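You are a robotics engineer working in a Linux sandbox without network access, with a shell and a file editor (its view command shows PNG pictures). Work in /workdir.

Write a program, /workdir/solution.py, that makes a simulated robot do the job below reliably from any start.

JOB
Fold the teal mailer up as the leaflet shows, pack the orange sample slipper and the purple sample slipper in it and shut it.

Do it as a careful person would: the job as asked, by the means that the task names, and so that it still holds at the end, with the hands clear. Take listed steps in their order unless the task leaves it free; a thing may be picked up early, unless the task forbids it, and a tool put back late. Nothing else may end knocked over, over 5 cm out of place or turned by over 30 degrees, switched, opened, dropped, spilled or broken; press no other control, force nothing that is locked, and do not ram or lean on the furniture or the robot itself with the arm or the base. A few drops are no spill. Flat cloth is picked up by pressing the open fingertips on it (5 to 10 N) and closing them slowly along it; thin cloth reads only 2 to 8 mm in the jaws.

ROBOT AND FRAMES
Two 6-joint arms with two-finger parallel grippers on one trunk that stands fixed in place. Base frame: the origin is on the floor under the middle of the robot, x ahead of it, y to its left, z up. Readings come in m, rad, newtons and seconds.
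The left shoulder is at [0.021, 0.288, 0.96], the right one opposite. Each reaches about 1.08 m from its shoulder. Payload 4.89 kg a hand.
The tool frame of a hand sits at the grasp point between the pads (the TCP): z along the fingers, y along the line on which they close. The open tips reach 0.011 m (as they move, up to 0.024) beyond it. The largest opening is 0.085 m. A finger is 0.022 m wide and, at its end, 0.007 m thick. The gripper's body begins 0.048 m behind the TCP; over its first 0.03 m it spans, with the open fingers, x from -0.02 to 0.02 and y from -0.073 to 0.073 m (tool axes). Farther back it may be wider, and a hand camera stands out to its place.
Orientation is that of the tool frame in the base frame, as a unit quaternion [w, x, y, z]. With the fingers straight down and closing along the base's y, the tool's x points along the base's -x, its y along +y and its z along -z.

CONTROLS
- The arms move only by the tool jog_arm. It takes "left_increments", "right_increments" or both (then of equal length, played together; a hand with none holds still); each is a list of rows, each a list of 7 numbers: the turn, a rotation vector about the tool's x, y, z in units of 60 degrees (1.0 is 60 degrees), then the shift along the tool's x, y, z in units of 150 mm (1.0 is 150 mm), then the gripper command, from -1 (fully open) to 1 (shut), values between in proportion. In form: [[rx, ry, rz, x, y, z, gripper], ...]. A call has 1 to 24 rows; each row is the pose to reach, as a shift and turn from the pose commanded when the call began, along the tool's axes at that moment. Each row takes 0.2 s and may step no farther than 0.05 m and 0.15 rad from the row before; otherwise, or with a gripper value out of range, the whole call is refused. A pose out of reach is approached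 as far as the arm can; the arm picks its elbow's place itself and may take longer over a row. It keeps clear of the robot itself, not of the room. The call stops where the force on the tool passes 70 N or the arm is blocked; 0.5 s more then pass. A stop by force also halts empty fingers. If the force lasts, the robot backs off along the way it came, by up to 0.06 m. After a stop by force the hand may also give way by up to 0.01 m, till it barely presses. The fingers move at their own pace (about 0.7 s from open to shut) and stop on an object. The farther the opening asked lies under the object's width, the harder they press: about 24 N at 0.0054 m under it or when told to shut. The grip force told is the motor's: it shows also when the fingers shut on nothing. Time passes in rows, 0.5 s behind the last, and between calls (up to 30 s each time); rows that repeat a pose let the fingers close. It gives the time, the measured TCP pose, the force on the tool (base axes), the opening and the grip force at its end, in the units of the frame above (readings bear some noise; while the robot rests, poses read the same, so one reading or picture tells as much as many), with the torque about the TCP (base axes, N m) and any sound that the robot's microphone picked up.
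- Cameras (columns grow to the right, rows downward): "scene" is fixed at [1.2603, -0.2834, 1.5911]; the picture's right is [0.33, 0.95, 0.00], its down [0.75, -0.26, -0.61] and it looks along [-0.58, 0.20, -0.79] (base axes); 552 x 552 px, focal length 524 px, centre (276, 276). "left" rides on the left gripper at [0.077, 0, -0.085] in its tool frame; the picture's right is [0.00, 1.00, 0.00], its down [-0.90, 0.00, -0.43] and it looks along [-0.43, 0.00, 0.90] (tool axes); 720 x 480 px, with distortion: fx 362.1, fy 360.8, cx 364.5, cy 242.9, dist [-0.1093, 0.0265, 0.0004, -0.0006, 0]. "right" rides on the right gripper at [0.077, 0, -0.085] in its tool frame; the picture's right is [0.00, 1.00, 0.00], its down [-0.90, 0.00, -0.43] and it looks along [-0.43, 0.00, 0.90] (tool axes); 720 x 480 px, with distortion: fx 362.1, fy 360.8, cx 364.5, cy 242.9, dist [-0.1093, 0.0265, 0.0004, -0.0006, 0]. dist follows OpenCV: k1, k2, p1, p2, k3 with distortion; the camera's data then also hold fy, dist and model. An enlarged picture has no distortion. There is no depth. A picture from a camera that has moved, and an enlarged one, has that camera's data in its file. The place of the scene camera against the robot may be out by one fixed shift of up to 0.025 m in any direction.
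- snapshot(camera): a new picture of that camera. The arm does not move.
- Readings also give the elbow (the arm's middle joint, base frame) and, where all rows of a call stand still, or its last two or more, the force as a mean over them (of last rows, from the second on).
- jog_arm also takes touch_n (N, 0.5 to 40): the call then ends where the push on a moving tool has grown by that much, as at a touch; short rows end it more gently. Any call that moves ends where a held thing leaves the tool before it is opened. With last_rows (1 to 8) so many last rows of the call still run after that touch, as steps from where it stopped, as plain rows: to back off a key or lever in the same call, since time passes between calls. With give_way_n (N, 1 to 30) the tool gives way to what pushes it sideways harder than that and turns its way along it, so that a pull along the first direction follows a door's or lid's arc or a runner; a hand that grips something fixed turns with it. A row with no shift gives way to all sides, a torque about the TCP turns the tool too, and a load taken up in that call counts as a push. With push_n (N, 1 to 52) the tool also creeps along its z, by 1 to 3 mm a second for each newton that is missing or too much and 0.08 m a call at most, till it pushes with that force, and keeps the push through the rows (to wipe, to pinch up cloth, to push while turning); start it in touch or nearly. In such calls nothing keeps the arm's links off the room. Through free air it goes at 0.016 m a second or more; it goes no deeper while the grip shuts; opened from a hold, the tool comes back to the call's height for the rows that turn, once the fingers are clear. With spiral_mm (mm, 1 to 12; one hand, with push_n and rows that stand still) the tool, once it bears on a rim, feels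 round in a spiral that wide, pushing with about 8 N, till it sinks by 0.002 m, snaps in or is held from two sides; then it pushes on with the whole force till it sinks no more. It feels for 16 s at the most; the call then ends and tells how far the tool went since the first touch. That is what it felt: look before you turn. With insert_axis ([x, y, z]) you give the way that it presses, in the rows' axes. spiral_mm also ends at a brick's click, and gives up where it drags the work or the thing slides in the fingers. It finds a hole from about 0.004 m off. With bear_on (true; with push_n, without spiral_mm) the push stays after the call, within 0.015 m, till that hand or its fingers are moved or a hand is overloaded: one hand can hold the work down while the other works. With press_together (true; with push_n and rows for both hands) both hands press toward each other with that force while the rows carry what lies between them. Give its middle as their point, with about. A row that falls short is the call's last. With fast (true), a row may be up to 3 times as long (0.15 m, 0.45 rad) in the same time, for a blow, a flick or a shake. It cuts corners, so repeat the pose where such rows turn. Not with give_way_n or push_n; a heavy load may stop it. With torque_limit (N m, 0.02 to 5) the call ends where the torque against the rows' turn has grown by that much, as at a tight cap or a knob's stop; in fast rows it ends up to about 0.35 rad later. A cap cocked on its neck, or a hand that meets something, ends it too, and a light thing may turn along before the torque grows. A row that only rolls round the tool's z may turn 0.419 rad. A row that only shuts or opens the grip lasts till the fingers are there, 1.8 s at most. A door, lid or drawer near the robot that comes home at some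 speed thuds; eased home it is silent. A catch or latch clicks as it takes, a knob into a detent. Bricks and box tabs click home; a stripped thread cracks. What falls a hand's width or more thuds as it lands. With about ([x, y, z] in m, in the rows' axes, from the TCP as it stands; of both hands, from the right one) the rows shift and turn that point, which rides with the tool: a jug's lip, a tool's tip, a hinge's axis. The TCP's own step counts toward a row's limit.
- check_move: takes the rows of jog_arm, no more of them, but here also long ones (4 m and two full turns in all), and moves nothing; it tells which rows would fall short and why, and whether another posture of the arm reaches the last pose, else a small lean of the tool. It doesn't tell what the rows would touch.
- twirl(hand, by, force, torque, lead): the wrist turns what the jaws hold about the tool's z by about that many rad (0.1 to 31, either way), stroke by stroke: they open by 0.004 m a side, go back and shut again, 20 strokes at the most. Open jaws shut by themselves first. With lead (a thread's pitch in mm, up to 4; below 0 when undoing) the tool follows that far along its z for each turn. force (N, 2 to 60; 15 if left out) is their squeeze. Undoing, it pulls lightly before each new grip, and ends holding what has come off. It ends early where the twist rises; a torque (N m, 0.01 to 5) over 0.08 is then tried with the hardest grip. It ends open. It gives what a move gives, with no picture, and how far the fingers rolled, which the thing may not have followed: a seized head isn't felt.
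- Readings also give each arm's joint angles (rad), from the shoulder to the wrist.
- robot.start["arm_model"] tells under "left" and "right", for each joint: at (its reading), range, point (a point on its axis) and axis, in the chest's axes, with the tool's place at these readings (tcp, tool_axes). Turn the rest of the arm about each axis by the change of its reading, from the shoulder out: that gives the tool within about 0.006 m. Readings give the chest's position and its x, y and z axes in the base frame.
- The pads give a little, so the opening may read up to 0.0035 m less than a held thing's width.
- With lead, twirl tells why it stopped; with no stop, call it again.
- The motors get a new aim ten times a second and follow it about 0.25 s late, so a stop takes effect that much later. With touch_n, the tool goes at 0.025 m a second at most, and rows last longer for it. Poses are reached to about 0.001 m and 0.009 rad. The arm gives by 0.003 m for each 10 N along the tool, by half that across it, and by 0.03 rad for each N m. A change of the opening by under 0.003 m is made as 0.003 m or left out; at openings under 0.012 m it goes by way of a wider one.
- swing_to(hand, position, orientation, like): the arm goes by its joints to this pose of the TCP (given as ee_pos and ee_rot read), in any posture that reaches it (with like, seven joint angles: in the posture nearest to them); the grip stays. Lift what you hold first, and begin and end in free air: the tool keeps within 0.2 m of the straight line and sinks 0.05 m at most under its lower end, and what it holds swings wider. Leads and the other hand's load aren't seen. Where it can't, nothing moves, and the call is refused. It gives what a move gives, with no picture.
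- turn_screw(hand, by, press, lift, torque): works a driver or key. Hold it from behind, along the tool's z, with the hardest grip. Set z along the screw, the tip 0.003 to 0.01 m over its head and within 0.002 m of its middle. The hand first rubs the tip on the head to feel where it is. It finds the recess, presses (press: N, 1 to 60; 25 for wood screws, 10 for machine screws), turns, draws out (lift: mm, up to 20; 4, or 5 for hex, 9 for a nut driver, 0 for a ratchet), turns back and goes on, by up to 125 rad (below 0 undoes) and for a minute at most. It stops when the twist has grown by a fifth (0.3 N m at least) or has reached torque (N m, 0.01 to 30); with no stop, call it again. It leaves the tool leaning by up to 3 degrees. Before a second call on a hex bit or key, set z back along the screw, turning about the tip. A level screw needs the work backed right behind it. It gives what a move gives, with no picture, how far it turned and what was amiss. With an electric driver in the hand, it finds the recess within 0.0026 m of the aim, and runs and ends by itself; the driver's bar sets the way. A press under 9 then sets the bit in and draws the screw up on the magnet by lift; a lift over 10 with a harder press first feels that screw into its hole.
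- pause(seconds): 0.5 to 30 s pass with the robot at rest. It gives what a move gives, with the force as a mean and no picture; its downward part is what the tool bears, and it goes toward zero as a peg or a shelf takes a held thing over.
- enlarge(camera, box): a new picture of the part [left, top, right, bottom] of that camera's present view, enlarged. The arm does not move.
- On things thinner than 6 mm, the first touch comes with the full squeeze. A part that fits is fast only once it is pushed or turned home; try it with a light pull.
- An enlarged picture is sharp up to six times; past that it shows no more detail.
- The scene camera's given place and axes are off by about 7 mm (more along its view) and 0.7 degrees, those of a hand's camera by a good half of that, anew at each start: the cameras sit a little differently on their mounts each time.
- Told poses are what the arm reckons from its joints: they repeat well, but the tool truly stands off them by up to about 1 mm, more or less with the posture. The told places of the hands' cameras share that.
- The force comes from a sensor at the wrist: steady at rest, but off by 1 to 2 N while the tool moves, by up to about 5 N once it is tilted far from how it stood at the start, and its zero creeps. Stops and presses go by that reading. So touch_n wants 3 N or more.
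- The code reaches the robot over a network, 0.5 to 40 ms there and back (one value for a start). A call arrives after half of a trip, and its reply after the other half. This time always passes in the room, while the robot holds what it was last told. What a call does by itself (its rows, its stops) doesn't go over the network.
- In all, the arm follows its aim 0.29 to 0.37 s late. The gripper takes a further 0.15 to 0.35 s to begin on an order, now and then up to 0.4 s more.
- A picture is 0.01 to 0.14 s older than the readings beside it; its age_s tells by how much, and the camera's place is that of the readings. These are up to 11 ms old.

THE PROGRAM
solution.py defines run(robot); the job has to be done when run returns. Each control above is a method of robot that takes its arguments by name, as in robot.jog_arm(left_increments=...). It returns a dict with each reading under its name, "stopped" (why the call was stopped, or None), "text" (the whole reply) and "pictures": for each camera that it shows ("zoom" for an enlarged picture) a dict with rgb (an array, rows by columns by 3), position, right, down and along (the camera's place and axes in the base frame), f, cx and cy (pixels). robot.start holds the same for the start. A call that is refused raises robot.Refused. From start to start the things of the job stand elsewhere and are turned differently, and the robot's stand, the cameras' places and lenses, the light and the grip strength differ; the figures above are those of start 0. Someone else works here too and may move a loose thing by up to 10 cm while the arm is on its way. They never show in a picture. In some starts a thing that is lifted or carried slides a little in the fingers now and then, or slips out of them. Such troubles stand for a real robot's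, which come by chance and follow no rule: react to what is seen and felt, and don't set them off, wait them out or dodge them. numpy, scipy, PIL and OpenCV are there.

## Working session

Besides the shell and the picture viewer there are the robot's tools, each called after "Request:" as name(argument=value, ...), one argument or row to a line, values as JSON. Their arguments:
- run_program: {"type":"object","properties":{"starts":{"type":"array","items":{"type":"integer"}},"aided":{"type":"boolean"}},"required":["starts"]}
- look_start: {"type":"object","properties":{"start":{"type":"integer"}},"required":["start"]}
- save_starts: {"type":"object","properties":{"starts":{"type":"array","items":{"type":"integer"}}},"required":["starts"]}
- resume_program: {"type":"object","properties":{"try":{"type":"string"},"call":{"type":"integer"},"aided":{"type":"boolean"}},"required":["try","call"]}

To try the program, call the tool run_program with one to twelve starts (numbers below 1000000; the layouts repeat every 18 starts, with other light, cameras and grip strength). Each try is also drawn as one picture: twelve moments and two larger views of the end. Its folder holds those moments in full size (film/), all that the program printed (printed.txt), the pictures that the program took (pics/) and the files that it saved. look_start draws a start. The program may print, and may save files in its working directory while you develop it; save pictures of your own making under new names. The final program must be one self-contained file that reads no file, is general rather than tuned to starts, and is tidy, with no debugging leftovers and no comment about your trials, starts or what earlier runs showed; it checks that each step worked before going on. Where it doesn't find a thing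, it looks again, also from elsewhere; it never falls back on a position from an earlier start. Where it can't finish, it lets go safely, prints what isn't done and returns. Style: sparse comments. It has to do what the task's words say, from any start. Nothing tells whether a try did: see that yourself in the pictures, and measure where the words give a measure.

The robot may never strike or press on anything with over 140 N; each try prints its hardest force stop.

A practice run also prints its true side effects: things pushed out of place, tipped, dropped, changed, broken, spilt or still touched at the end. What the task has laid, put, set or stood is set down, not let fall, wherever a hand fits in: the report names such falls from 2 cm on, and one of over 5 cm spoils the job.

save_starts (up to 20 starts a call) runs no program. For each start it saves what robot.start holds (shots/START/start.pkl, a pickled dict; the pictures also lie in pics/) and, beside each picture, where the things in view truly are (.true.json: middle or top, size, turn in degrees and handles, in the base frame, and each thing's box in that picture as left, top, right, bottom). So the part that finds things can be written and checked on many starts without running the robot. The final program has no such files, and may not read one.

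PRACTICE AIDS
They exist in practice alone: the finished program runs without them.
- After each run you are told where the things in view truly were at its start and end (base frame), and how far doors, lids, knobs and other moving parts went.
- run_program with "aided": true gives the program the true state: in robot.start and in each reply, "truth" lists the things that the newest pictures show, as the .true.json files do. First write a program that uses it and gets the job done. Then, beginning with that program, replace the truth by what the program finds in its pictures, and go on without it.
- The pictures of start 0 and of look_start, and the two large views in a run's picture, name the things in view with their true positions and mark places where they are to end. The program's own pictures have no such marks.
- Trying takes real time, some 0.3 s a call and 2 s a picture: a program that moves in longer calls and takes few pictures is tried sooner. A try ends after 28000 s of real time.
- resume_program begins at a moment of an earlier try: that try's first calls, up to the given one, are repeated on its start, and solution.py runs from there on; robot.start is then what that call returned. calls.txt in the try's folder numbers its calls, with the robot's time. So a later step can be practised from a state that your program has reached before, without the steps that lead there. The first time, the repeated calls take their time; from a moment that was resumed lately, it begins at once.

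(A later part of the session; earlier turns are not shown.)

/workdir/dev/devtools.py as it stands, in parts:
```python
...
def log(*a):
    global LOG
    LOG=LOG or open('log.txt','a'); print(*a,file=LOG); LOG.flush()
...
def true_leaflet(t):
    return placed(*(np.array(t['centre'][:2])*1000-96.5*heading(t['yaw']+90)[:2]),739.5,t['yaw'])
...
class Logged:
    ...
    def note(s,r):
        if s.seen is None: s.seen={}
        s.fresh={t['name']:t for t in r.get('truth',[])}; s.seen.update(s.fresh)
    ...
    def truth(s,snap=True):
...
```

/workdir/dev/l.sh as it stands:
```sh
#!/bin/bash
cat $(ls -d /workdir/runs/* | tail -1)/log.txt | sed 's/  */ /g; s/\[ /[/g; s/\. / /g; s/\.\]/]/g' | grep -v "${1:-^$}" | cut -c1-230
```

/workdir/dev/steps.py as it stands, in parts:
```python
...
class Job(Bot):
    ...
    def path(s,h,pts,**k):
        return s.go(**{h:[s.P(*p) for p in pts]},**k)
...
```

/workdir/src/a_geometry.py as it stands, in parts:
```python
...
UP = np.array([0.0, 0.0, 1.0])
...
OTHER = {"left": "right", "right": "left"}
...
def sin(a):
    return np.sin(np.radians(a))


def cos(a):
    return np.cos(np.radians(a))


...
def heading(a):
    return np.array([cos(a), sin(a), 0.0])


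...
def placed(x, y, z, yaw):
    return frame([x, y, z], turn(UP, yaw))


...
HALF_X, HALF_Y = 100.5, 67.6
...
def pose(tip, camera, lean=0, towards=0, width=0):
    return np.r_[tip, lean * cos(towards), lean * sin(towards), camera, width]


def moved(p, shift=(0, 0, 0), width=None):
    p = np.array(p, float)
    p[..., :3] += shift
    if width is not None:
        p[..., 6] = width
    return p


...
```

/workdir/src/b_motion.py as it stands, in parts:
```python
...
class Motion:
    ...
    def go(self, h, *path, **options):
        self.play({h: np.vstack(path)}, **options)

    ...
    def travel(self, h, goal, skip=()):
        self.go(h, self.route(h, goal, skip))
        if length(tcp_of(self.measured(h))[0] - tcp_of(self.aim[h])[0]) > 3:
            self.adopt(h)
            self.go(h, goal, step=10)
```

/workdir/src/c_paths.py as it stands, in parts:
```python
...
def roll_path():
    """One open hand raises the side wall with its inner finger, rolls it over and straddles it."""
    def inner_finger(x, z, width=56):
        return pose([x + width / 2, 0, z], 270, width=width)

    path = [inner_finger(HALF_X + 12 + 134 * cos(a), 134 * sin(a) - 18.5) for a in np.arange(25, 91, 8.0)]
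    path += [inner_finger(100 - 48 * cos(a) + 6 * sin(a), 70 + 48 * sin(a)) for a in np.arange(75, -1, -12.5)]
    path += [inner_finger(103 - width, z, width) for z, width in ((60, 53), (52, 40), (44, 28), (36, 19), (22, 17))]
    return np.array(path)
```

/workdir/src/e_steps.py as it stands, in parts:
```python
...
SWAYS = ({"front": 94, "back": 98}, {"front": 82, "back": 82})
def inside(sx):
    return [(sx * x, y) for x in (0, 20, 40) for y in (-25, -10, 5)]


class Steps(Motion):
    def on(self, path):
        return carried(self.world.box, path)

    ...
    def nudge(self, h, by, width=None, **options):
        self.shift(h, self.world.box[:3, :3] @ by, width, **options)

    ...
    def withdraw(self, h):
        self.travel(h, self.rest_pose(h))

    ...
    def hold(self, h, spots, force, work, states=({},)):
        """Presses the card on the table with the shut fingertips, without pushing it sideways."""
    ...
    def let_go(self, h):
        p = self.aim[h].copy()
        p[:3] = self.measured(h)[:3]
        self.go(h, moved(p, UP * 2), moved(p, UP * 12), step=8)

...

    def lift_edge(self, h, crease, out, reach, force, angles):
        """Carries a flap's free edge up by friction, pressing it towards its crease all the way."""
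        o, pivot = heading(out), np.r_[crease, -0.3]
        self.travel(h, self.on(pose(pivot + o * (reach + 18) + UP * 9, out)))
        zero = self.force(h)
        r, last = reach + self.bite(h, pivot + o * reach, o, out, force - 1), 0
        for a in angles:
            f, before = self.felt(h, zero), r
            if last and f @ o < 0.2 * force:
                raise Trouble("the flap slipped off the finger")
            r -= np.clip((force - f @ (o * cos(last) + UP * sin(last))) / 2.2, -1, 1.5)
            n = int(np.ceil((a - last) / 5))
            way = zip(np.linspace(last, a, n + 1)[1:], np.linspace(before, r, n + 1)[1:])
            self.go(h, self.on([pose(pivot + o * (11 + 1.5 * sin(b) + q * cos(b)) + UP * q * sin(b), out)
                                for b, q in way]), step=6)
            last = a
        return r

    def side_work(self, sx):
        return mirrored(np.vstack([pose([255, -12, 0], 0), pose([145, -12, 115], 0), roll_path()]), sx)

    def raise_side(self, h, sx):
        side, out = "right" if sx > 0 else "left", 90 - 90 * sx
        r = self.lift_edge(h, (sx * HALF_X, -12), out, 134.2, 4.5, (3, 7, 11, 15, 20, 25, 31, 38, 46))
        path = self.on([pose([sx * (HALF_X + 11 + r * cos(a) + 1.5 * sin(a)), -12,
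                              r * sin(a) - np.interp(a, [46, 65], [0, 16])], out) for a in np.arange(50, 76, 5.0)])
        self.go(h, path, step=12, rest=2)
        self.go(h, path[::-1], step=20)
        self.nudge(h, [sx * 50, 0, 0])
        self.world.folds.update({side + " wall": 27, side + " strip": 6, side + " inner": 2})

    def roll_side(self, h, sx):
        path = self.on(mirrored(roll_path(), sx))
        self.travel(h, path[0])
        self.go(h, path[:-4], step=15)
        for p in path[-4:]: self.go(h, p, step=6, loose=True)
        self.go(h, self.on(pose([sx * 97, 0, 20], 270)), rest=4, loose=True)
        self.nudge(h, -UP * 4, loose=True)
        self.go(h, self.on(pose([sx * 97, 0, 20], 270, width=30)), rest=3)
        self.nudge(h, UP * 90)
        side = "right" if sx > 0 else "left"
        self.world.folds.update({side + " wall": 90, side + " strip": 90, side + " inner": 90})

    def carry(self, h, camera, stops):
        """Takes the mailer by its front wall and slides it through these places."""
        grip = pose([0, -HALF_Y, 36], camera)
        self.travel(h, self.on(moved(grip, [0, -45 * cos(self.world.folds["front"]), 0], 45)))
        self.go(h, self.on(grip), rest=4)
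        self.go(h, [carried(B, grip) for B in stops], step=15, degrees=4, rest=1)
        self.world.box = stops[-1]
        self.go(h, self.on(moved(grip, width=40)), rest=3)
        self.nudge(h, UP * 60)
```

Request:
resume_program(
  try="031_start4",
  call=141,
  aided=true,
)

```text
start 4: the program ran to its end; ended at 489 s after 96 calls; force stops 0; side effects: none; picture: runs/033_start4/film.png
truly, at the start (base frame, m): teal mailer middle [0.698, 0.018, 0.741], turned -5.0 degrees; orange sample slipper middle [0.366, -0.021, 0.761], turned -50.0 degrees; teal mailer inside top [0.698, 0.022, 0.743], turned -5.0 degrees; purple sample slipper middle [0.955, 0.184, 0.761], turned -9.0 degrees; teal mailer left lid wing middle [0.6, 0.226, 0.741], turned to 0.0 degrees (shut 90.0, open 0.0); teal mailer lid middle [0.713, 0.215, 0.741], turned to -0.0 degrees (shut 90.0, open 0.0); teal mailer left back ear middle [0.578, 0.126, 0.741], turned to 0.0 degrees (shut 90.0, open 0.0); teal mailer tuck flap middle [0.721, 0.31, 0.741], turned to -0.0 degrees (shut 90.0, open 0.0); teal mailer back wall middle [0.706, 0.117, 0.741], turned to -0.0 degrees (shut 90.0, open 0.0); mailer leaflet middle [0.656, 0.509, 0.873], turned 12.0 degrees; teal mailer left front ear middle [0.562, -0.071, 0.741], turned to -0.0 degrees (shut 90.0, open 0.0); teal mailer right lid wing middle [0.827, 0.208, 0.741], turned to 0.0 degrees (shut 90.0, open 0.0); teal mailer left outer wall middle [0.565, 0.028, 0.741], turned to 0.0 degrees (shut 90.0, open 0.0); teal mailer left wall top middle [0.529, 0.031, 0.741], turned to 0.0 degrees (shut 90.0, open 0.0); teal mailer front wall middle [0.69, -0.082, 0.741], turned to 0.0 degrees (shut 90.0, open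 0.0); teal mailer left inner wall middle [0.494, 0.034, 0.741], turned to 0.0 degrees (shut 90.0, open 0.0)
truly, at the end (base frame, m): teal mailer middle [0.545, 0.023, 0.741], turned -82.0 degrees; orange sample slipper middle [0.366, -0.021, 0.761], turned -50.0 degrees; teal mailer inside top [0.549, 0.024, 0.743], turned -82.0 degrees; purple sample slipper middle [0.955, 0.184, 0.761], turned -9.0 degrees; teal mailer left lid wing middle [0.607, 0.146, 0.874], turned to 0.7 degrees (shut 90.0, open 0.0); teal mailer left inner wall middle [0.53, 0.136, 0.818], turned to 34.3 degrees (shut 90.0, open 0.0); teal mailer left wall top middle [0.526, 0.162, 0.796], turned to 57.9 degrees (shut 90.0, open 0.0); teal mailer tuck flap middle [0.63, 0.035, 0.966], turned to 1.3 degrees (shut 90.0, open 0.0); teal mailer right inner wall middle [0.561, -0.096, 0.82], turned to 33.0 degrees (shut 90.0, open 0.0); teal mailer left front ear middle [0.495, 0.115, 0.773], turned to 89.5 degrees (shut 90.0, open 0.0); teal mailer left outer wall middle [0.529, 0.143, 0.767], turned to 51.3 degrees (shut 90.0, open 0.0); teal mailer right wall top middle [0.564, -0.119, 0.794], turned to 53.3 degrees (shut 90.0, open 0.0); teal mailer right lid wing middle [0.635, -0.079, 0.874], turned to 5.0 degrees (shut 90.0, open 0.0); teal mailer left back ear middle [0.571, 0.126, 0.775], turned to 87.9 degrees (shut 90.0, open 0.0); teal mailer right front ear middle [0.522, -0.079, 0.773], turned to 88.8 degrees (shut 90.0, open 0.0); teal mailer lid middle [0.622, 0.034, 0.872], turned to -1.4 degrees (shut 90.0, open 0.0)
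truly, parts that move: teal mailer left lid wing turns from 90 (shut) to 0 (open) degrees: 0 at the start, 0 to 0.7 on the way, 0.7 at the end; teal mailer lid turns from 90 (shut) to 0 (open) degrees: -0 at the start, -2.1 to 5.5 on the way, -1.4 at the end; teal mailer left back ear turns from 90 (shut) to 0 (open) degrees: 0 at the start, -40 to 166.3 on the way, 87.9 at the end; teal mailer tuck flap turns from 90 (shut) to 0 (open) degrees: -0 at the start, -0 to 1.3 on the way, 1.3 at the end; teal mailer back wall turns from 90 (shut) to 0 (open) degrees: -0 at the start, -0 to 92 on the way, 86.2 at the end; teal mailer left front ear turns from 90 (shut) to 0 (open) degrees: -0 at the start, -41.1 to 171.7 on the way, 89.5 at the end; teal mailer right lid wing turns from 90 (shut) to 0 (open) degrees: 0 at the start, 0 to 5 on the way, 5 at the end; teal mailer left outer wall turns from 90 (shut) to 0 (open) degrees: 0 at the start, 0 to 90.4 on the way, 51.3 at the end
```

```bash
cd /workdir && dev/l.sh '<hold\|withdraw\|bite\|lift_edge'
```

```text
#1 truth<_run_code snapshot scene F=85 B=83 lfe=-41 lbe=-40 rfe=89 rbe=91 | BOX [545 15 741] -82.0 tilt 0
truth [545 15] -82.1
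hold [40 5 5.3 8.5 -8.5 315 0 ] 8.066263856999008
#6 travel<fold_ear L[-103.7 118.1 22.6] f[0.8 2.1 -0.8] w0 (r f[0 -2 22]) F=85 B=83 lbe=-40 rfe=89 rbe=91 
#7 fold_ear<fold_ears L[-94.9 20.1 23.4] f[-0.9 -0.6 -0.1] w0 (r f[0 -2 21]) F=85 B=91 lfe=-41 lbe=109 rfe=89 rbe=91 
#8 fold_ear<fold_ears L[-54.6 48.9 23.7] f[0.1 -1.4 1.1] w0 (r f[0 -2 21]) F=85 B=83 lfe=-41 lbe=166 rfe=89 rbe=91 
#9 fold_ear<fold_ears L[-114.3 24.5 68.6] f[1.1 -0.9 0 ] w0 (r f[0 -2 21]) F=85 B=83 lfe=-41 lbe=88 rfe=89 rbe=91 
#10 travel<fold_ear L[-106.7 -117.4 23.5] f[0.2 -1.1 0.9] w0 (r f[0 -2 22]) F=85 B=83 lfe=-41 lbe=88 rfe=89 rbe=91 
#11 fold_ear<fold_ears L[-54.4 -49 23.7] f[-0.2 0.9 -0.4] w0 (r f[0 -2 21]) F=86 B=83 lfe=172 lbe=88 rfe=89 rbe=91 
#12 fold_ear<fold_ears L[-109.3 -23.9 68.1] f[0.1 0.1 -0.2] w0 (r f[0 -2 21]) F=86 B=83 lfe=90 lbe=88 rfe=89 rbe=91 
#13 travel<stand_walls L[-50 -110.4 45.3] f[0.7 0.3 -0.4] w0 (r f[-0 -2 22]) F=86 B=83 lfe=90 lbe=88 rfe=89 rbe=91 
#14 stand_walls<_run_code L[-50.5 -110 44.8] f[0.2 -0.2 -0.5] w0 (r f[1 -2 21]) F=90 B=83 lfe=90 lbe=88 rfe=89 rbe=91 
#15 travel<stand_walls L[-49.2 207 201 ] f[-1 -1.1 0 ] w0 (r f[1 -2 22]) F=90 B=83 lfe=90 lbe=88 rfe=89 rbe=91 
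#16 stand_walls<_run_code L[-49.7 55.8 235 ] f[0.1 0.4 -0.1] w0 (r f[0 -2 21]) F=90 B=92 Lid=6 lfe=90 lbe=88 rfe=89 rbe=91 
#17 stand_walls<_run_code L[-49.4 106.9 284.7] f[-0.1 -0.1 -0.5] w0 (r f[0 -2 21]) F=90 B=92 lfe=90 lbe=88 rfe=89 rbe=91 
#18 let_go<_run_code R[40.9 2.3 15.5] f[0.9 -0.3 -0.9] w0 F=90 B=92 lfe=90 lbe=88 rfe=89 rbe=91 
#21 truth<_run_code snapshot scene lfe=90 lbe=88 rfe=89
truth [545 15.2] -82.0
hold [-40 5 5.3 -8.5 -8.5 225 0 ] 9.44048760407372
#41 raise_side<_run_code (l f[-1 0 30]) R[146.7 -12.6 107.2] f[2.4 0.1 -0.6] w0 F=90 B=82 lfe=90 lbe=88 rfe=89 rbe=91 rO=61 rT=19 rI=9 rW=5 
#42 raise_side<_run_code (l f[-1 0 30]) R[196.4 -12.3 94.2] f[0.2 0.4 -1.1] w0 F=90 B=82 lfe=90 lbe=88 rfe=89 rbe=91 rO=43 rT=12 rI=4 rW=5 
#43 nudge<raise_side (l f[-1 -0 30]) R[245.9 -12.1 94 ] f[-0.3 0.5 -1.1] w0 F=90 B=82 Lid=-2 lfe=90 lbe=88 rfe=89 rbe=91 rT=9 
#44 travel<roll_side (l f[-0 0 30]) R[262.2 -0.5 36.7] f[0.3 0.2 -0.8] w56 F=90 B=82 Lid=-2 lfe=90 lbe=88 rfe=89 rbe=91 rO=28 rT=9 
#45 roll_side<_run_code (l f[-1 0 30]) R[82.5 -0.5 79.8] f[1.5 0.9 1.5] w56 F=90 B=82 Lid=-2 lfe=90 lbe=88 rfe=90 rbe=92 rO=90 rT=63 rI=13 rW=5 
#46 roll_side<_run_code (l f[-1 0 30]) R[76.8 -0.8 59.2] f[1.4 -0.1 2.1] w54 F=90 B=84 Lid=-2 lfe=90 lbe=88 rfe=90 rbe=93 rO=90 rT=87 rI=14 rW=5 
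#47 roll_side<_run_code (l f[-1 0 29]) R[82.3 -0.6 51.2] f[-3.5 0.6 1.9] w40 F=90 B=86 Lid=-2 lfe=90 lbe=88 rfe=90 rbe=90 rO=90 rT=98 rI=17 rW=5 
#48 roll_side<_run_code (l f[-1 0 30]) R[88.3 -0.6 43.8] f[-1.7 0 3.3] w29 F=90 B=86 lfe=90 lbe=88 rfe=90 rbe=90 rO=90 rT=99 rI=40 rW=5 
#49 roll_side<_run_code (l f[-1 0 29]) R[92.2 -0.5 36 ] f[-2.9 -0.7 3.2] w20 F=90 B=86 lfe=90 lbe=88 rfe=90 rbe=90 rO=90 rT=98 rI=62 rW=5 
#50 roll_side<_run_code (l f[-0 1 29]) R[91.2 0.3 29.9] f[-6.9 -1.2 20.3] w22 F=90 B=86 lfe=90 lbe=88 rfe=90 rbe=90 rO=89 rT=98 rI=62 rW=5 
#51 roll_side<_run_code (l f[0 1 29]) R[91.2 0.4 28.9] f[-14.3 -2.4 22.2] w22 F=90 B=86 lfe=90 lbe=88 rfe=90 rbe=90 rO=89 rT=98 rI=64 rW=5 
#52 nudge<roll_side (l f[0 1 28]) R[91.2 0.4 28.9] f[-14.3 -5.4 33 ] w22 F=90 B=86 lfe=90 lbe=88 rfe=90 rbe=90 rO=89 rT=98 rI=64 rW=5 
#53 roll_side<_run_code (l f[-0 0 29]) R[94.7 -0.5 21.3] f[-7.4 0.3 10.5] w33 F=90 B=86 lfe=90 lbe=88 rfe=90 rbe=90 rO=89 rT=97 rI=64 rW=5 
#54 nudge<roll_side (l f[-1 -0 30]) R[97.9 -0.6 108.6] f[0.1 0.2 -1.5] w30 F=90 B=86 Lid=-2 lfe=90 lbe=88 rfe=89 rbe=89 rO=50 rT=57 rI=36 rW=5 
#55 let_go<_run_code L[-39.9 5.1 16.7] f[0.3 -0.8 0 ] w0 F=90 B=86 Lid=-2 lfe=90 lbe=88 rfe=89 rbe=89 rO=50 rT=57 rI=36 rW=5 
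#58 truth<_run_code snapshot scene lfe=90 lbe=88 rfe=89 rO=50 rT=57 rI=36 rW=5
truth [545 15] -82.0
hold [0 -10 7.5 17 -17 270 0 ] 6.423878575539849
#77 raise_side<_run_code L[-146.3 -12 110.8] f[-1.4 -1.2 1.1] w0 (r f[-1 -1 28]) F=90 B=86 lfe=90 lbe=88 lO=42 lT=49 lI=14 rfe=89 rbe=89 rO=50 rI=36 
#78 raise_side<_run_code L[-196.4 -11.8 96.9] f[-0.2 0.2 -0.3] w0 (r f[-1 -1 28]) F=90 B=86 lfe=90 lbe=88 lO=31 lT=32 lI=5 rfe=89 rbe=89 rO=50 rI=36 
#79 nudge<raise_side L[-245.9 -11 97.4] f[0 -0.4 -0.2] w0 (r f[-1 -1 28]) F=90 B=86 Lid=-2 lfe=90 lbe=88 lT=22 rfe=89 rbe=89 rO=50 rT=57 rI=36 
#80 travel<roll_side L[-261.7 0.4 38.4] f[-2 -1.4 1.3] w56 (r f[-1 -1 28]) F=90 B=86 lfe=90 lbe=88 lO=8 lT=28 lI=3 rfe=89 rbe=89 rO=50 rT=57 rI=36 
#81 roll_side<_run_code L[-82.5 0.3 81.2] f[-1.1 -1.5 2 ] w56 (r f[-2 -1 28]) F=90 B=86 Lid=-2 lfe=90 lbe=90 lO=90 lT=65 lI=11 rfe=89 rbe=89 rO=50 
#82 roll_side<_run_code L[-76.4 0.2 61 ] f[-0.1 0.4 1.7] w53 (r f[-1 -1 28]) F=90 B=86 lfe=90 lbe=90 lO=90 lT=88 lI=11 rfe=89 rbe=89 rO=50 rI=36 
#83 roll_side<_run_code L[-81.8 0.5 53.7] f[1.2 -0.2 1.8] w41 F=90 B=86 lfe=90 lbe=90 lO=90 lT=99 lI=12 rfe=89 rbe=89 rO=50 rI=36 STOP stopped in row 2 (left hand): the held thing left the tool; the commanded pose is now the 
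#84 roll_side<_run_code L[-81.9 0.4 52.8] f[1.7 -0.9 3 ] w41 F=90 B=86 lfe=90 lbe=90 lO=90 lT=99 lI=13 rfe=89 rbe=89 rO=50 rI=36 
#85 roll_side<_run_code L[-88.1 0.5 45.6] f[2 -0.5 2.2] w28 F=90 B=86 lfe=90 lbe=90 lO=90 lT=99 lI=36 rfe=89 rbe=89 rO=50 rI=36 STOP stopped in row 2 (left hand): the held thing left the tool; the commanded pose is now the 
#86 roll_side<_run_code L[-88.6 0.2 45 ] f[2.2 0.3 2.9] w28 F=90 B=86 lfe=90 lbe=90 lO=90 lT=99 lI=37 rfe=89 rbe=89 rO=50 rI=36 
#87 roll_side<_run_code L[-93 0.6 36.5] f[2.4 -0.8 4 ] w20 F=90 B=86 lfe=90 lbe=90 lO=90 lT=99 lI=60 rfe=89 rbe=89 rO=50 rI=36 
#88 roll_side<_run_code L[-92.4 1.4 30.1] f[3.5 -2.2 20.6] w22 F=90 B=86 lfe=90 lbe=90 lO=90 lT=99 lI=61 rfe=89 rbe=89 rO=50 rI=36 
#89 roll_side<_run_code L[-93.4 1.2 29.4] f[9.6 -3 25.6] w21 F=90 B=86 lfe=90 lbe=90 lO=89 lT=98 lI=63 rfe=89 rbe=89 rO=50 rI=36 
#90 nudge<roll_side L[-93.4 1.4 28.9] f[8.2 -3.9 32.9] w22 F=90 B=86 lfe=90 lbe=90 lO=89 lT=98 lI=63 rfe=89 rbe=89 rO=50 rI=36 
#91 roll_side<_run_code L[-97.1 0.1 19.4] f[1.9 -0.4 2.3] w31 F=90 B=86 lfe=90 lbe=90 lO=89 lT=98 lI=61 rfe=89 rbe=89 rO=50 rI=36 | BOX [-6.1 -0.2 1.5] 0.0 tilt 0 
#92 nudge<roll_side L[-97.5 -0.2 109.5] f[-0.1 -0.8 -0.4] w30 F=90 B=86 lfe=90 lbe=88 lO=51 lT=58 lI=34 rfe=89 rbe=89 rO=50 rI=36 | BOX [-7.9 1.1 1.5] 0.0 tilt 0 
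#93 let_go<_run_code R[1 -11.2 19.2] f[0.6 -0.3 -1.3] w0 F=90 B=86 lfe=90 lbe=88 lO=51 lT=58 lI=34 rfe=89 rbe=89 rO=50 rI=36 | BOX [-7.9 1.1 1.5] 0.0 tilt 0 
#96 truth<_run_code snapshot scene lfe=90 lbe=88 lO=51 lT=58 lI=34 rfe=89 rT=53 rI=33 rW=5 | BOX [-7.9 1.1 1.5] 0.0 tilt 0
truth [545 23.2] -82.0
```

View /workdir/runs/033_start4/film.png

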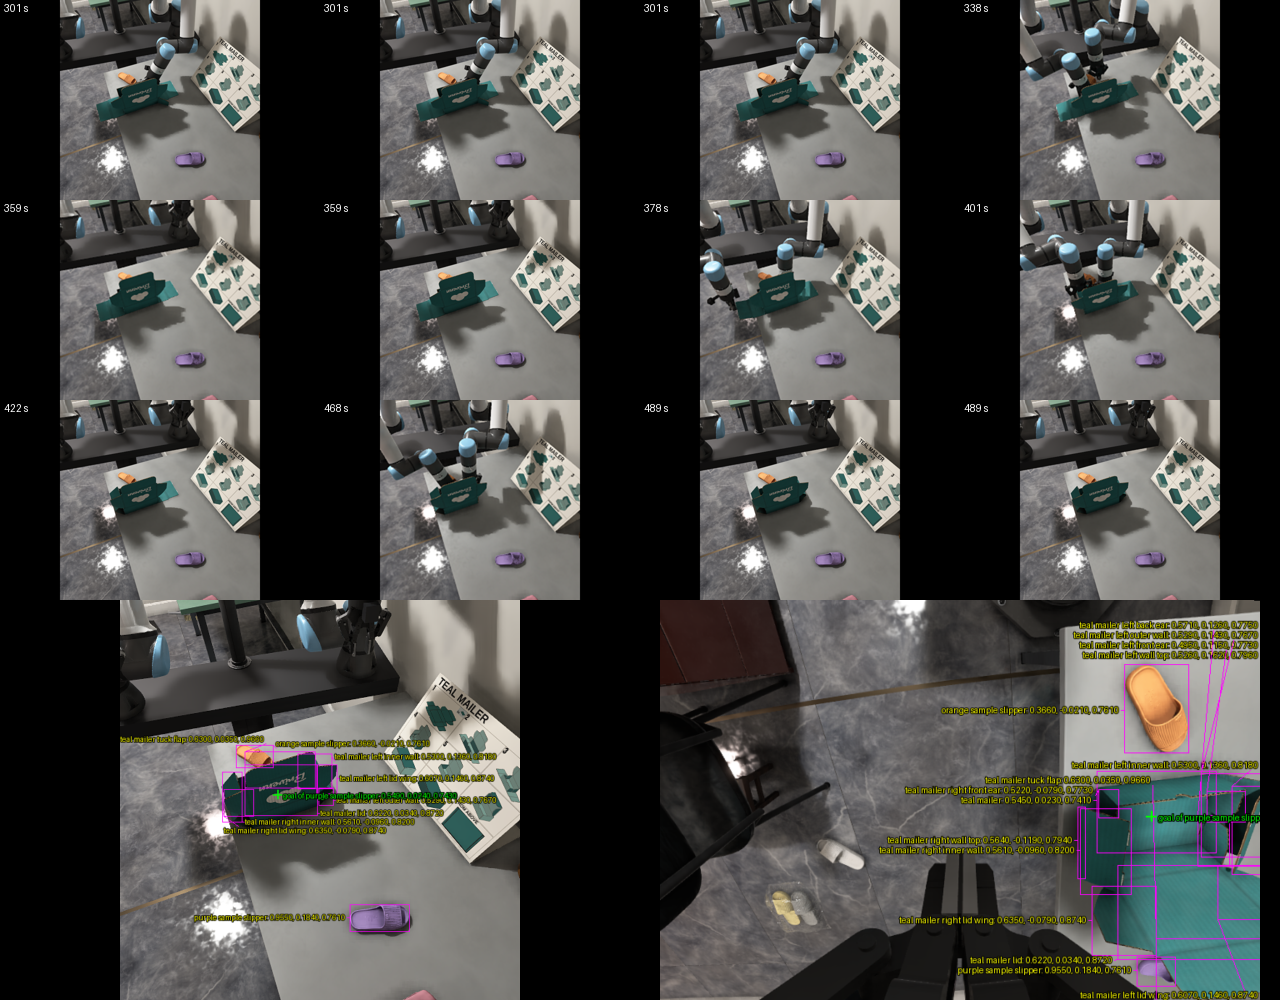

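```bash
cd /workdir && python - <<'E'
import re
s=open('src/c_paths.py').read()
s=s.replace("((60, 53), (52, 40), (44, 28), (36, 19), (22, 17))]","((60, 53), (50, 42), (38, 36), (24, 34))]")
open('src/c_paths.py','w').write(s)
s=open('src/e_steps.py').read()
s=s.replace("""self.on([pose([sx * (HALF_X + 11 + r * cos(a) + 1.5 * sin(a)), -12,
""","""self.on([pose([sx * (HALF_X + 11 + r * cos(a) + 1.5 * sin(a)), np.interp(a, [55, 70], [-12, -32]),
""")
a=s.index("        self.go(h, path[:-4], step=15)"); b=s.index("        self.nudge(h, UP * 90)")
s=s[:a]+"""        self.go(h, path[:-3], step=15)
        for p in path[-3:]: self.go(h, p, step=8, loose=True)
        for w, z in ((26, 25), (19, 27), (13, 29), (0, 30)):
            self.go(h, self.on(pose([sx * (102 - max(w, 10) / 2), 0, z], 270, width=w)), rest=2, loose=True)
        for k in range(3):
            self.nudge(h, -UP * 4, loose=True)
        self.go(h, moved(self.aim[h], width=30), rest=3)
"""+s[b:]
open('src/e_steps.py','w').write(s)
E
cat > solution.py <<'E'
import sys; sys.path.insert(0,'/workdir/dev')
from devtools import *
from e_steps import *
class J(Logged,Steps):
    def said(s,*a): log(*a)
def run(robot):
    b=J(robot); b.note(robot.start); b.truth()
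    b.world.leaflet=true_leaflet({'centre':[.656,.509],'yaw':12}); b.world.folds.update({'front':90,'back':92,'left front ear':90,'right front ear':89,'left back ear':88,'right back ear':91})
    b.world.corner=placed(290,-140,740,3)
    for sx,h in ((1,'right'),(-1,'left')):
        b.hold(OTHER[h],inside(-sx),30,b.side_work(sx),SWAYS)
        b.raise_side(h,sx); b.roll_side(h,sx); b.let_go(OTHER[h]); b.withdraw(h); b.withdraw(OTHER[h]); b.truth()
E
```

```text
(no output)
```

Request:
resume_program(
  try="033_start4",
  call=162,
  aided=true,
)

```text
start 4: the program crashed; ended at 450 s after 57 calls; force stops 0; side effects: gift box is still touched; picture: runs/034_start4/film.png
truly, at the start (base frame, m): teal mailer middle [0.698, 0.018, 0.741], turned -5.0 degrees; orange sample slipper middle [0.366, -0.021, 0.761], turned -50.0 degrees; teal mailer inside top [0.698, 0.022, 0.743], turned -5.0 degrees; purple sample slipper middle [0.955, 0.184, 0.761], turned -9.0 degrees; teal mailer left lid wing middle [0.6, 0.226, 0.741], turned to 0.0 degrees (shut 90.0, open 0.0); teal mailer lid middle [0.713, 0.215, 0.741], turned to -0.0 degrees (shut 90.0, open 0.0); teal mailer left back ear middle [0.578, 0.126, 0.741], turned to 0.0 degrees (shut 90.0, open 0.0); teal mailer tuck flap middle [0.721, 0.31, 0.741], turned to -0.0 degrees (shut 90.0, open 0.0); teal mailer back wall middle [0.706, 0.117, 0.741], turned to -0.0 degrees (shut 90.0, open 0.0); mailer leaflet middle [0.656, 0.509, 0.873], turned 12.0 degrees; teal mailer left front ear middle [0.562, -0.071, 0.741], turned to -0.0 degrees (shut 90.0, open 0.0); teal mailer right lid wing middle [0.827, 0.208, 0.741], turned to 0.0 degrees (shut 90.0, open 0.0); teal mailer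 left outer wall middle [0.565, 0.028, 0.741], turned to 0.0 degrees (shut 90.0, open 0.0); teal mailer left wall top middle [0.529, 0.031, 0.741], turned to 0.0 degrees (shut 90.0, open 0.0); teal mailer front wall middle [0.69, -0.082, 0.741], turned to 0.0 degrees (shut 90.0, open 0.0); teal mailer left inner wall middle [0.494, 0.034, 0.741], turned to 0.0 degrees (shut 90.0, open 0.0)
truly, at the end (base frame, m): teal mailer middle [0.545, 0.013, 0.741], turned -83.0 degrees; orange sample slipper middle [0.366, -0.021, 0.761], turned -50.0 degrees; teal mailer inside top [0.549, 0.014, 0.743], turned -83.0 degrees; purple sample slipper middle [0.955, 0.184, 0.761], turned -9.0 degrees; teal mailer right inner wall middle [0.557, -0.08, 0.776], turned to 99.9 degrees (shut 90.0, open 0.0); teal mailer right outer wall middle [0.558, -0.087, 0.774], turned to 89.7 degrees (shut 90.0, open 0.0); teal mailer right back ear middle [0.594, -0.079, 0.772], turned to 89.6 degrees (shut 90.0, open 0.0); teal mailer right front ear middle [0.521, -0.088, 0.773], turned to 89.6 degrees (shut 90.0, open 0.0); teal mailer right wall top middle [0.557, -0.083, 0.807], turned to 79.3 degrees (shut 90.0, open 0.0); teal mailer back wall middle [0.611, 0.022, 0.774], turned to 91.0 degrees (shut 90.0, open 0.0); teal mailer front wall middle [0.478, 0.005, 0.774], turned to 90.4 degrees (shut 90.0, open 0.0); teal mailer left inner wall middle [0.519, 0.216, 0.743], turned to 0.4 degrees (shut 90.0, open 0.0); teal mailer left wall top middle [0.523, 0.181, 0.742], turned to 0.2 degrees (shut 90.0, open 0.0); teal mailer left outer wall middle [0.528, 0.146, 0.742], turned to 0.8 degrees (shut 90.0, open 0.0); teal mailer lid middle [0.609, 0.022, 0.872], turned to 0.5 degrees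 (shut 90.0, open 0.0); teal mailer left lid wing middle [0.594, 0.135, 0.874], turned to 0.7 degrees (shut 90.0, open 0.0)
truly, parts that move: teal mailer left lid wing turns from 90 (shut) to 0 (open) degrees: 0 at the start, 0 to 0.7 on the way, 0.7 at the end; teal mailer lid turns from 90 (shut) to 0 (open) degrees: -0 at the start, -0.5 to 5.5 on the way, 0.5 at the end; teal mailer left back ear turns from 90 (shut) to 0 (open) degrees: 0 at the start, -40 to 166.3 on the way, 87.9 at the end; teal mailer tuck flap turns from 90 (shut) to 0 (open) degrees: -0 at the start, -0 to 1.3 on the way, 1.3 at the end; teal mailer back wall turns from 90 (shut) to 0 (open) degrees: -0 at the start, -0 to 92 on the way, 91 at the end; teal mailer left front ear turns from 90 (shut) to 0 (open) degrees: -0 at the start, -41.1 to 171.7 on the way, 90.3 at the end; teal mailer right lid wing turns from 90 (shut) to 0 (open) degrees: 0 at the start, -0.2 to 0 on the way, -0.2 at the end; teal mailer left outer wall turns from 90 (shut) to 0 (open) degrees: 0 at the start, 0 to 13.2 on the way, 0.8 at the end
Traceback (most recent call last):
  File "solution.py", line 12, in run
    b.raise_side(h,sx); b.roll_side(h,sx); b.let_go(OTHER[h]); b.withdraw(h); b.withdraw(OTHER[h]); b.truth()
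    ~~~~~~~~~~~~^^^^^^
  File "/workdir/src/e_steps.py", line 136, in raise_side
    r = self.lift_edge(h, (sx * HALF_X, -12), out, 134.2, 4.5, (3, 7, 11, 15, 20, 25, 31, 38, 46))
  File "/workdir/src/e_steps.py", line 122, in lift_edge
    raise Trouble("the flap slipped off the finger")
a_geometry.Trouble: the flap slipped off the finger
```

```bash
cd /workdir && dev/l.sh '<hold\|withdraw\|bite\|lift_edge' | sed 's/lfe=[0-9]* //; s/lbe=[0-9]* //; s/rfe=[0-9]* //; s/rbe=[0-9]* //; s/<_run_code//'
```

```text
#1 truth snapshot scene | BOX [545 15 741] -82.0 tilt 0
truth [545 15.2] -82.0
hold [-40 5 5.3 -8.5 -8.5 225 0 ] 9.44048760407372
#21 raise_side (l f[-1 -3 30]) R[147.4 -32.5 108.6] f[2 0.4 -0 ] w0 F=90 B=92 rO=49 rT=40 rI=11 | BOX [0.1 -1 1.5] -1.0 tilt 0 
#22 raise_side (l f[-1 -3 30]) R[196.4 -12.5 95.2] f[0.3 0.3 -0.7] w0 F=90 B=92 rO=35 rT=25 rI=4 | BOX [0.1 -1 1.5] -1.0 tilt 0 
#23 nudge<raise_side (l f[-1 -3 30]) R[246.2 -12.3 94.7] f[-0.3 0.3 -0.8] w0 F=90 B=92 rT=18 | BOX [0.1 -1 1.5] -1.0 tilt 0 
#24 travel<roll_side (l f[-1 -2 30]) R[262.9 -0.7 37.7] f[0.4 -0.1 -0.7] w56 F=90 B=92 rO=20 rT=18 | BOX [0.1 -1 1.5] -1.0 tilt 0 
#25 roll_side (l f[-1 -2 30]) R[83.7 0.1 80.8] f[1.9 0.9 1 ] w56 F=90 B=91 rO=90 rT=64 rI=12 | BOX [0.1 -1 1.5] -1.0 tilt 0 
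#26 roll_side (l f[-1 -2 30]) R[77.9 -0.3 60.3] f[1.2 -0.1 0.7] w53 F=90 B=91 rO=90 rT=89 rI=11 | BOX [0.1 -1 1.5] -1.0 tilt 0 
#27 roll_side (l f[-1 -3 29]) R[82.2 -0.3 50.9] f[-2.3 0.2 1.9] w43 F=90 B=91 rO=90 rT=99 rI=16 | BOX [0.1 -1 1.5] -1.0 tilt 0 
#28 roll_side (l f[-1 -2 30]) R[85.5 0.2 39.8] f[-1 0.6 2.7] w36 F=90 B=91 rO=90 rT=99 rI=36 | BOX [0.1 -1 1.5] -1.0 tilt 0 
#29 roll_side (l f[-1 -3 30]) R[86.7 -0.5 24.3] f[-1 0.7 1.2] w34 F=90 B=91 rO=90 rT=99 rI=52 | BOX [0.1 -1 1.5] -1.0 tilt 0 
#30 roll_side (l f[-1 -2 30]) R[89.5 -0.8 24.7] f[-2.6 0.5 -0.9] w26 F=90 B=91 rO=90 rT=99 rI=59 | BOX [0.1 -1 1.5] -1.0 tilt 0 
#31 roll_side (l f[-1 -3 30]) R[91.1 -1 25.4] f[-7.1 0.9 -1.1] w23 F=90 B=91 rO=89 rT=98 rI=64 | BOX [0.1 -1 1.5] -1.0 tilt 0 
#32 roll_side (l f[2 -3 30]) R[94.8 -1.3 26.9] f[-7.6 1.1 -4.5] w19 F=90 B=91 rO=89 rT=84 rI=83 | BOX [2.1 -1.3 1.5] -1.0 tilt 0 
#33 roll_side (l f[2 -3 30]) R[97.1 -1.2 28.2] f[-5.4 -0.7 -4 ] w13 F=90 B=91 rO=90 rT=71 rI=103 | BOX [2.2 -0.3 1.5] -1.0 tilt 0 
#34 nudge<roll_side (l f[1 -3 29]) R[97.7 -1.3 28.2] f[-1.5 -1.8 5.3] w12 F=90 B=91 rO=90 rT=70 rI=106 | BOX [2.2 -0.3 1.5] -1.0 tilt 0 
#35 nudge<roll_side (l f[2 -2 29]) R[97.7 -1.2 28.1] f[-1.1 -4.7 15.5] w12 F=90 B=91 rO=90 rT=70 rI=107 | BOX [2.2 -0.3 1.5] -1.0 tilt 0 
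#36 nudge<roll_side (l f[2 -2 30]) R[97.8 -0.3 25.4] f[-0.4 -4.6 18.6] w12 F=90 B=91 rO=90 rT=70 rI=107 | BOX [2.2 -0.3 1.5] -1.0 tilt 0 
#37 roll_side (l f[1 -3 30]) R[98.2 -0.4 18.2] f[0.2 0.3 -0.9] w30 F=90 B=91 rO=90 rT=78 rI=101 | BOX [2.2 -0.3 1.5] -1.0 tilt 0 
#38 nudge<roll_side (l f[1 -3 30]) R[97.8 1.3 106.9] f[0.4 0 -1 ] w30 F=90 B=91 rO=90 rT=78 rI=101 | BOX [2.2 -0.3 1.5] -1.0 tilt 0 
#39 let_go L[-41 8 16.7] f[0.1 -0.7 -0.2] w0 F=90 B=91 rO=90 rT=78 rI=101 | BOX [2.2 -0.3 1.5] -1.0 tilt 0 
#42 truth snapshot scene rO=90 rT=78 | BOX [2.2 -0.3 1.5] -1.0 tilt 0
truth [545 13] -82.6
hold [40 5 5.3 -0 -12 225 0 ] 6.336943409686278
```

```bash
cd /workdir && dev/l.sh 'withdraw\|roll_side' | sed 's/lfe=[0-9]* //; s/lbe=[0-9]* //; s/rfe=[0-9]* //; s/rbe=[0-9]* //; s/<_run_code//; s/F=90 B=9[12]//; s/rO=90 rT=78 rI=101//' | sed -n '4,60p' | grep -v 'raise_side (l f.-1 -3 30.) R.[12][49]'; grep -il 'click\|sound' runs/034*/*.txt; cat dev/lib0.py | head -60
```

```text
#2 travel<hold L[-41 6.8 13.5] f[0.5 -0.8 0 ] w0  
#3 nudge<hold L[-41.1 7.1 4.9] f[-2.2 -4.4 18.6] w0  
#4 nudge<hold L[-41.2 7.1 4.8] f[-1.3 -1.8 29.8] w0  
#5 travel<lift_edge (l f[-1 -3 30]) R[253.7 -13 8.6] f[0.2 -0.1 -0.8] w0  
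#6 bite<lift_edge (l f[-1 -2 30]) R[250 -12.9 -0.7] f[0.1 0.4 -0.8] w0  
#7 bite<lift_edge (l f[-1 -2 30]) R[248.2 -12.9 -0.6] f[0.7 0.5 -0.8] w0  
#8 bite<lift_edge (l f[-1 -2 30]) R[247.3 -12.8 -0.1] f[0.6 0 -0.9] w0  
#9 bite<lift_edge (l f[-1 -2 30]) R[246.2 -12.5 -0.8] f[0.3 0.1 -0.9] w0  
#10 bite<lift_edge (l f[-1 -2 30]) R[246.3 -12.7 -0.3] f[3 -0 -0.7] w0  
#11 bite<lift_edge (l f[-2 -2 31]) R[246.3 -12.8 -0.5] f[6.4 1 -0.6] w0  
#12 lift_edge<raise_side (l f[-2 -2 30]) R[246 -12.9 6 ] f[5.2 -1.2 -1.3] w0  rO=2 
#13 lift_edge<raise_side (l f[-1 -2 30]) R[245.3 -12.7 15.2] f[3.4 -0.2 -1.8] w0  rO=4 rT=3 rI=2 
#14 lift_edge<raise_side (l f[-1 -2 30]) R[243.4 -12.8 24.5] f[5.4 1.1 -0.8] w0  rO=5 rT=6 rI=5 
#15 lift_edge<raise_side (l f[-1 -2 30]) R[241.2 -13 33.8] f[3.5 0.1 -1 ] w0  rO=8 rT=7 rI=7 
#16 lift_edge<raise_side (l f[-1 -1 30]) R[237.2 -12.8 45.1] f[4.1 -0.1 -0.6] w0  rO=11 rT=9 rI=9 
#17 lift_edge<raise_side (l f[-1 -1 29]) R[233.1 -12.7 54.6] f[3.3 -0.3 -0.8] w0  rO=14 rT=11 rI=10 
#18 lift_edge<raise_side (l f[-1 -2 30]) R[225.6 -13 66.9] f[4.1 -1.4 -0.3] w0  rO=18 rT=13 rI=12 
#19 lift_edge<raise_side (l f[-1 -2 30]) R[215.9 -12.4 79.9] f[2.9 0.1 -1 ] w0  rO=24 rT=15 rI=14 
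#20 lift_edge<raise_side (l f[-1 -2 30]) R[203.2 -12.5 92.5] f[3.5 -0.5 0.3] w0  rO=30 rT=18 rI=14 
#39 let_go L[-41 8 16.7] f[0.1 -0.7 -0.2] w0   | BOX [2.2 -0.3 1.5] -1.0 tilt 0 
#42 truth snapshot scene rO=90 rT=78 | BOX [2.2 -0.3 1.5] -1.0 tilt 0
truth [545 13] -82.6
hold [40 5 5.3 -0 -12 225 0 ] 6.336943409686278
#43 travel<hold R[40.9 5.7 12.6] f[0.3 0.4 -0.5] w0   
#44 nudge<hold R[40.8 6 4.5] f[3.4 -3.7 17.3] w0  rO=90 rT=79 rI=101 
#45 nudge<hold R[40.8 5.9 4.3] f[0.6 -1.9 28 ] w0  rO=90 rT=79 rI=101 
#46 travel<lift_edge L[-253.7 -10.9 9.1] f[-0.2 0.1 -0.9] w0 (r f[1 -2 28])  rO=90 rT=79 rI=100 
#47 bite<lift_edge L[-249.6 -10.5 0.1] f[-0.6 0.2 1.2] w0 (r f[1 -2 28])  rO=90 rT=79 rI=100 
#48 bite<lift_edge L[-247.7 -10.3 0.1] f[-1.1 -0.3 2.3] w0 (r f[1 -2 28])  rO=90 rT=79 rI=100 
#49 bite<lift_edge L[-247.2 -10.1 -0 ] f[-3.1 -0.2 2.3] w0 (r f[1 -2 28])  rO=90 rT=79 rI=100 
#50 bite<lift_edge L[-247.2 -10.1 0.2] f[-4.3 -0.2 2.5] w0 (r f[1 -1 28])  rO=90 rT=79 rI=100 
#51 lift_edge<raise_side L[-247.2 -10.2 5.7] f[-7 0.9 -0.7] w0 (r f[1 -2 28])  lO=2 rO=90 rT=79 rI=100 
#52 lift_edge<raise_side L[-246.4 -10.2 15.5] f[-2.9 -0.2 -0.3] w0 (r f[1 -2 28])  lO=4 lT=2 lI=2 rO=90 rT=79 rI=100 
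#53 lift_edge<raise_side L[-244.8 -10.3 24.4] f[-4.1 1 -0.4] w0 (r f[1 -2 28])  lO=6 lT=5 lI=4 rO=90 rT=79 rI=100 
#54 lift_edge<raise_side L[-242.8 -10.9 33.3] f[-3.2 1.3 -0.8] w0 (r f[1 -2 28])  lO=8 lT=7 lI=6 rO=90 rT=79 rI=100 
#55 lift_edge<raise_side L[-238.8 -11 44.3] f[-3.5 0.5 -0.4] w0 (r f[1 -2 28])  lO=10 lT=10 lI=9 rO=90 rT=79 rI=100 
#56 lift_edge<raise_side L[-233.9 -10.9 55 ] f[-2.7 -0.1 0.3] w0 (r f[1 -2 28])  lO=13 lT=11 lI=10 rO=90 rT=79 rI=100 
#57 lift_edge<raise_side L[-225.5 -10.5 67.3] f[0.2 -0.2 0 ] w0 (r f[1 -2 28])  rO=90 rT=79 rI=100 
import numpy as np, json, time
from scipy.spatial.transform import Rotation as Rot
np.set_printoptions(precision=1, suppress=True, linewidth=200)
LOG=open('log.txt','a')
def log(*a):
    print(*a,file=LOG); LOG.flush()
def unit(v):
    v=np.asarray(v,float); return v/np.linalg.norm(v)
def pose(p,R):
    T=np.eye(4); T[:3,:3]=R; T[:3,3]=p; return T
def rz(a): return Rot.from_euler('z',a,degrees=True).as_matrix()
def rx(a): return Rot.from_euler('x',a,degrees=True).as_matrix()
def ry(a): return Rot.from_euler('y',a,degrees=True).as_matrix()
def tip_len(w):
    y=37-(85.4-w)/2
    return 11+np.sqrt(57.5**2-y*y)-44
def measured(r,h):
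    q=r[h+'_ee_rot']
    return pose(np.array(r[h+'_ee_pos'])*1000,Rot.from_quat([q[1],q[2],q[3],q[0]]).as_matrix())
def axes(z,cam):
    z=unit(z); x=np.asarray(cam,float); x=unit(x-z*(x@z))
    return np.c_[x,np.cross(z,x),z]
SHORT={'front wall':'F','back wall':'B','left front ear':'lfe','right front ear':'rfe','left back ear':'lbe','right back ear':'rbe','left outer wall':'lO','left wall top':'lT','left inner wall':'lI','right outer wall':'rO','right wall top':'rT','right inner wall':'rI','lid':'Lid','tuck flap':'Tk','left lid wing':'lW','right lid wing':'rW'}
class Bot:
    def __init__(s,robot):
        s.robot=robot; s.r=robot.start; s.n=0
        s.cmd={h:measured(s.r,h) for h in ('left','right')}
        s.w={h:min(85,s.r[h+'_width']*1000) for h in s.cmd}
        s.B=np.eye(4); s.T={}; s.note(s.r)
    def note(s,r):
        s.fresh={t['name']:t for t in r.get('truth',[])}
        s.T.update(s.fresh)
    def true_box(s):
        m=s.T['teal mailer']; a=m['yaw']
        return pose([m['centre'][0]*1000,m['centre'][1]*1000,740],rz(a))
    def tip(s,h):
        T=np.linalg.inv(s.B)@measured(s.r,h)
        return T[:3,3]+T[:3,2]*tip_len(s.r[h+'_width']*1000)
    def force(s,h):
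        return s.B[:3,:3].T@np.array(s.r.get(h+'_mean force',s.r[h+'_ft_force']))
    def angles(s):
        o=' '.join(f"{v}={s.fresh['teal mailer '+k]['now']:.0f}" for k,v in SHORT.items() if 'teal mailer '+k in s.fresh and abs(s.fresh['teal mailer '+k]['now'])>0.5)
        m=s.fresh.get('teal mailer')
        if m:
            c=np.linalg.inv(s.B)@np.r_[np.array(m['centre'])*1000,1]
            o+=f" | box {c[:3]} yaw {m['yaw']} tilt {m['tilt']}"
        return o
    def show(s,tag=''):
        r=s.r
        snd=[f'{k}:{v}' for k,v in r.items() if 'sound' in k or 'heard' in k]
        log(f"#{s.n} t={r['t']:.0f} {tag} L{s.tip('left')} f{s.force('left')} w{r['left_width']*1000:.0f} R{s.tip('right')} f{s.force('right')} w{r['right_width']*1000:.0f} {s.angles()}", ("STOP "+r["stopped"][8:70]) if r["stopped"] else "", *snd)
    def call(s,name,**k):
        r=getattr(s.robot,name)(**k); s.n+=1; s.note(r)
        if 'left_ee_pos' in r: s.r=r
        return r
    def snap(s,c='scene'):
        r=s.call('snapshot',camera=c); log(f'#{s.n} snap {c}',s.angles()); return r['pictures'][c]
    def zoom(s,p,half,c='scene',pic=None):
        pic=pic or s.robot.start['pictures'].get(c) or s.snap(c)
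        d=(s.B@np.r_[p,1])[:3]/1000-pic['position']; z=d@pic['along']
```

```bash
cd /workdir && python - <<'E'
s=open('src/e_steps.py').read()
s=s.replace("def lift_edge(self, h, crease, out, reach, force, angles):","def lift_edge(self, h, crease, out, reach, force, angles, bowing=0):")
s=s.replace("o, pivot = heading(out), np.r_[crease, -0.3]","o, pivot = heading(out), np.r_[crease, -0.7]")
s=s.replace("UP * sin(last))) / 2.2, -1, 1.5)\n","UP * sin(last))) / 2.8, -0.6, 1.5)\n            r -= bowing * (a - last) * min(a / 20, 1)\n")
s=s.replace("4.5, (3, 7, 11, 15, 20, 25, 31, 38, 46))","5, (3, 7, 11, 15, 20, 25, 31, 38, 46), 0.11)")
a=s.index("        for w, z in ((26, 25)"); b=s.index("        self.nudge(h, UP * 90)")
s=s[:a]+"""        for w, z in ((26, 25), (19, 28), (13, 31), (0, 31)):
            self.go(h, self.on(pose([sx * (101.5 - max(w, 10) / 2), 0, z], 270, width=w)), rest=2, loose=True)
        self.go(h, moved(self.aim[h], width=30), rest=3)
"""+s[b:]
s=s.replace("    def carry(self","""    def press_ridge(self, h, sx):
        for y in (0, -36, 30):
            top = pose([sx * 97, y, 70], 90 - 90 * sx)
            top = pose([sx * 97, y, 70], 270, 15 * (y > 0), 270)
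            self.travel(h, self.on(moved(top, UP * 10)))
            for z in (-2, -5, -8, -11, -14):
                self.go(h, self.on(moved(top, UP * z)), step=6)
            self.go(h, self.on(moved(top, UP * 10)))

    def carry(self""")
open('src/e_steps.py','w').write(s)
E
sed -i 's/^    for sx,h in .*/    b.world.folds.update({"right wall":90,"right strip":78,"right inner":101}); b.press_ridge("right",1); b.withdraw("right")\n    for sx,h in ((-1,"left"),):/' solution.py
cat > dev/l.sh <<'E'
#!/bin/bash
# l.sh [exclude regex] : the last run's log; angles are shown only where they changed
python3 - "$1" "$2" <<'P'
import sys,glob,re
f=sorted(glob.glob(f'/workdir/runs/{sys.argv[2]}*'))[-1]+'/log.txt'
last={}; box=''
for l in open(f):
    l=re.sub(r' +',' ',l.rstrip()).replace('[ ','[').replace('. ',' ').replace('.]',']').replace(' ]',']').replace('<_run_code','')
    if sys.argv[1] and re.search(sys.argv[1].replace('\\|','|'),l) and 'STOP' not in l: continue
    def sub(m):
        k,v=m.group(1),int(m.group(2))
        if k in last and abs(last[k]-v)<2: return ''
        last[k]=v; return m.group(0)
    l=re.sub(r' (F|B|Lid|Tk|[lr](?:fe|be|O|T|I|W))=(-?\d+)',sub,l)
    m=re.search(r' \| BOX.*?tilt \S+',l)
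    if m:
        if m.group(0)==box: l=l.replace(box,'')
        box=m.group(0)
    print(l[:240])
P
E
```

```text
(no output)
```

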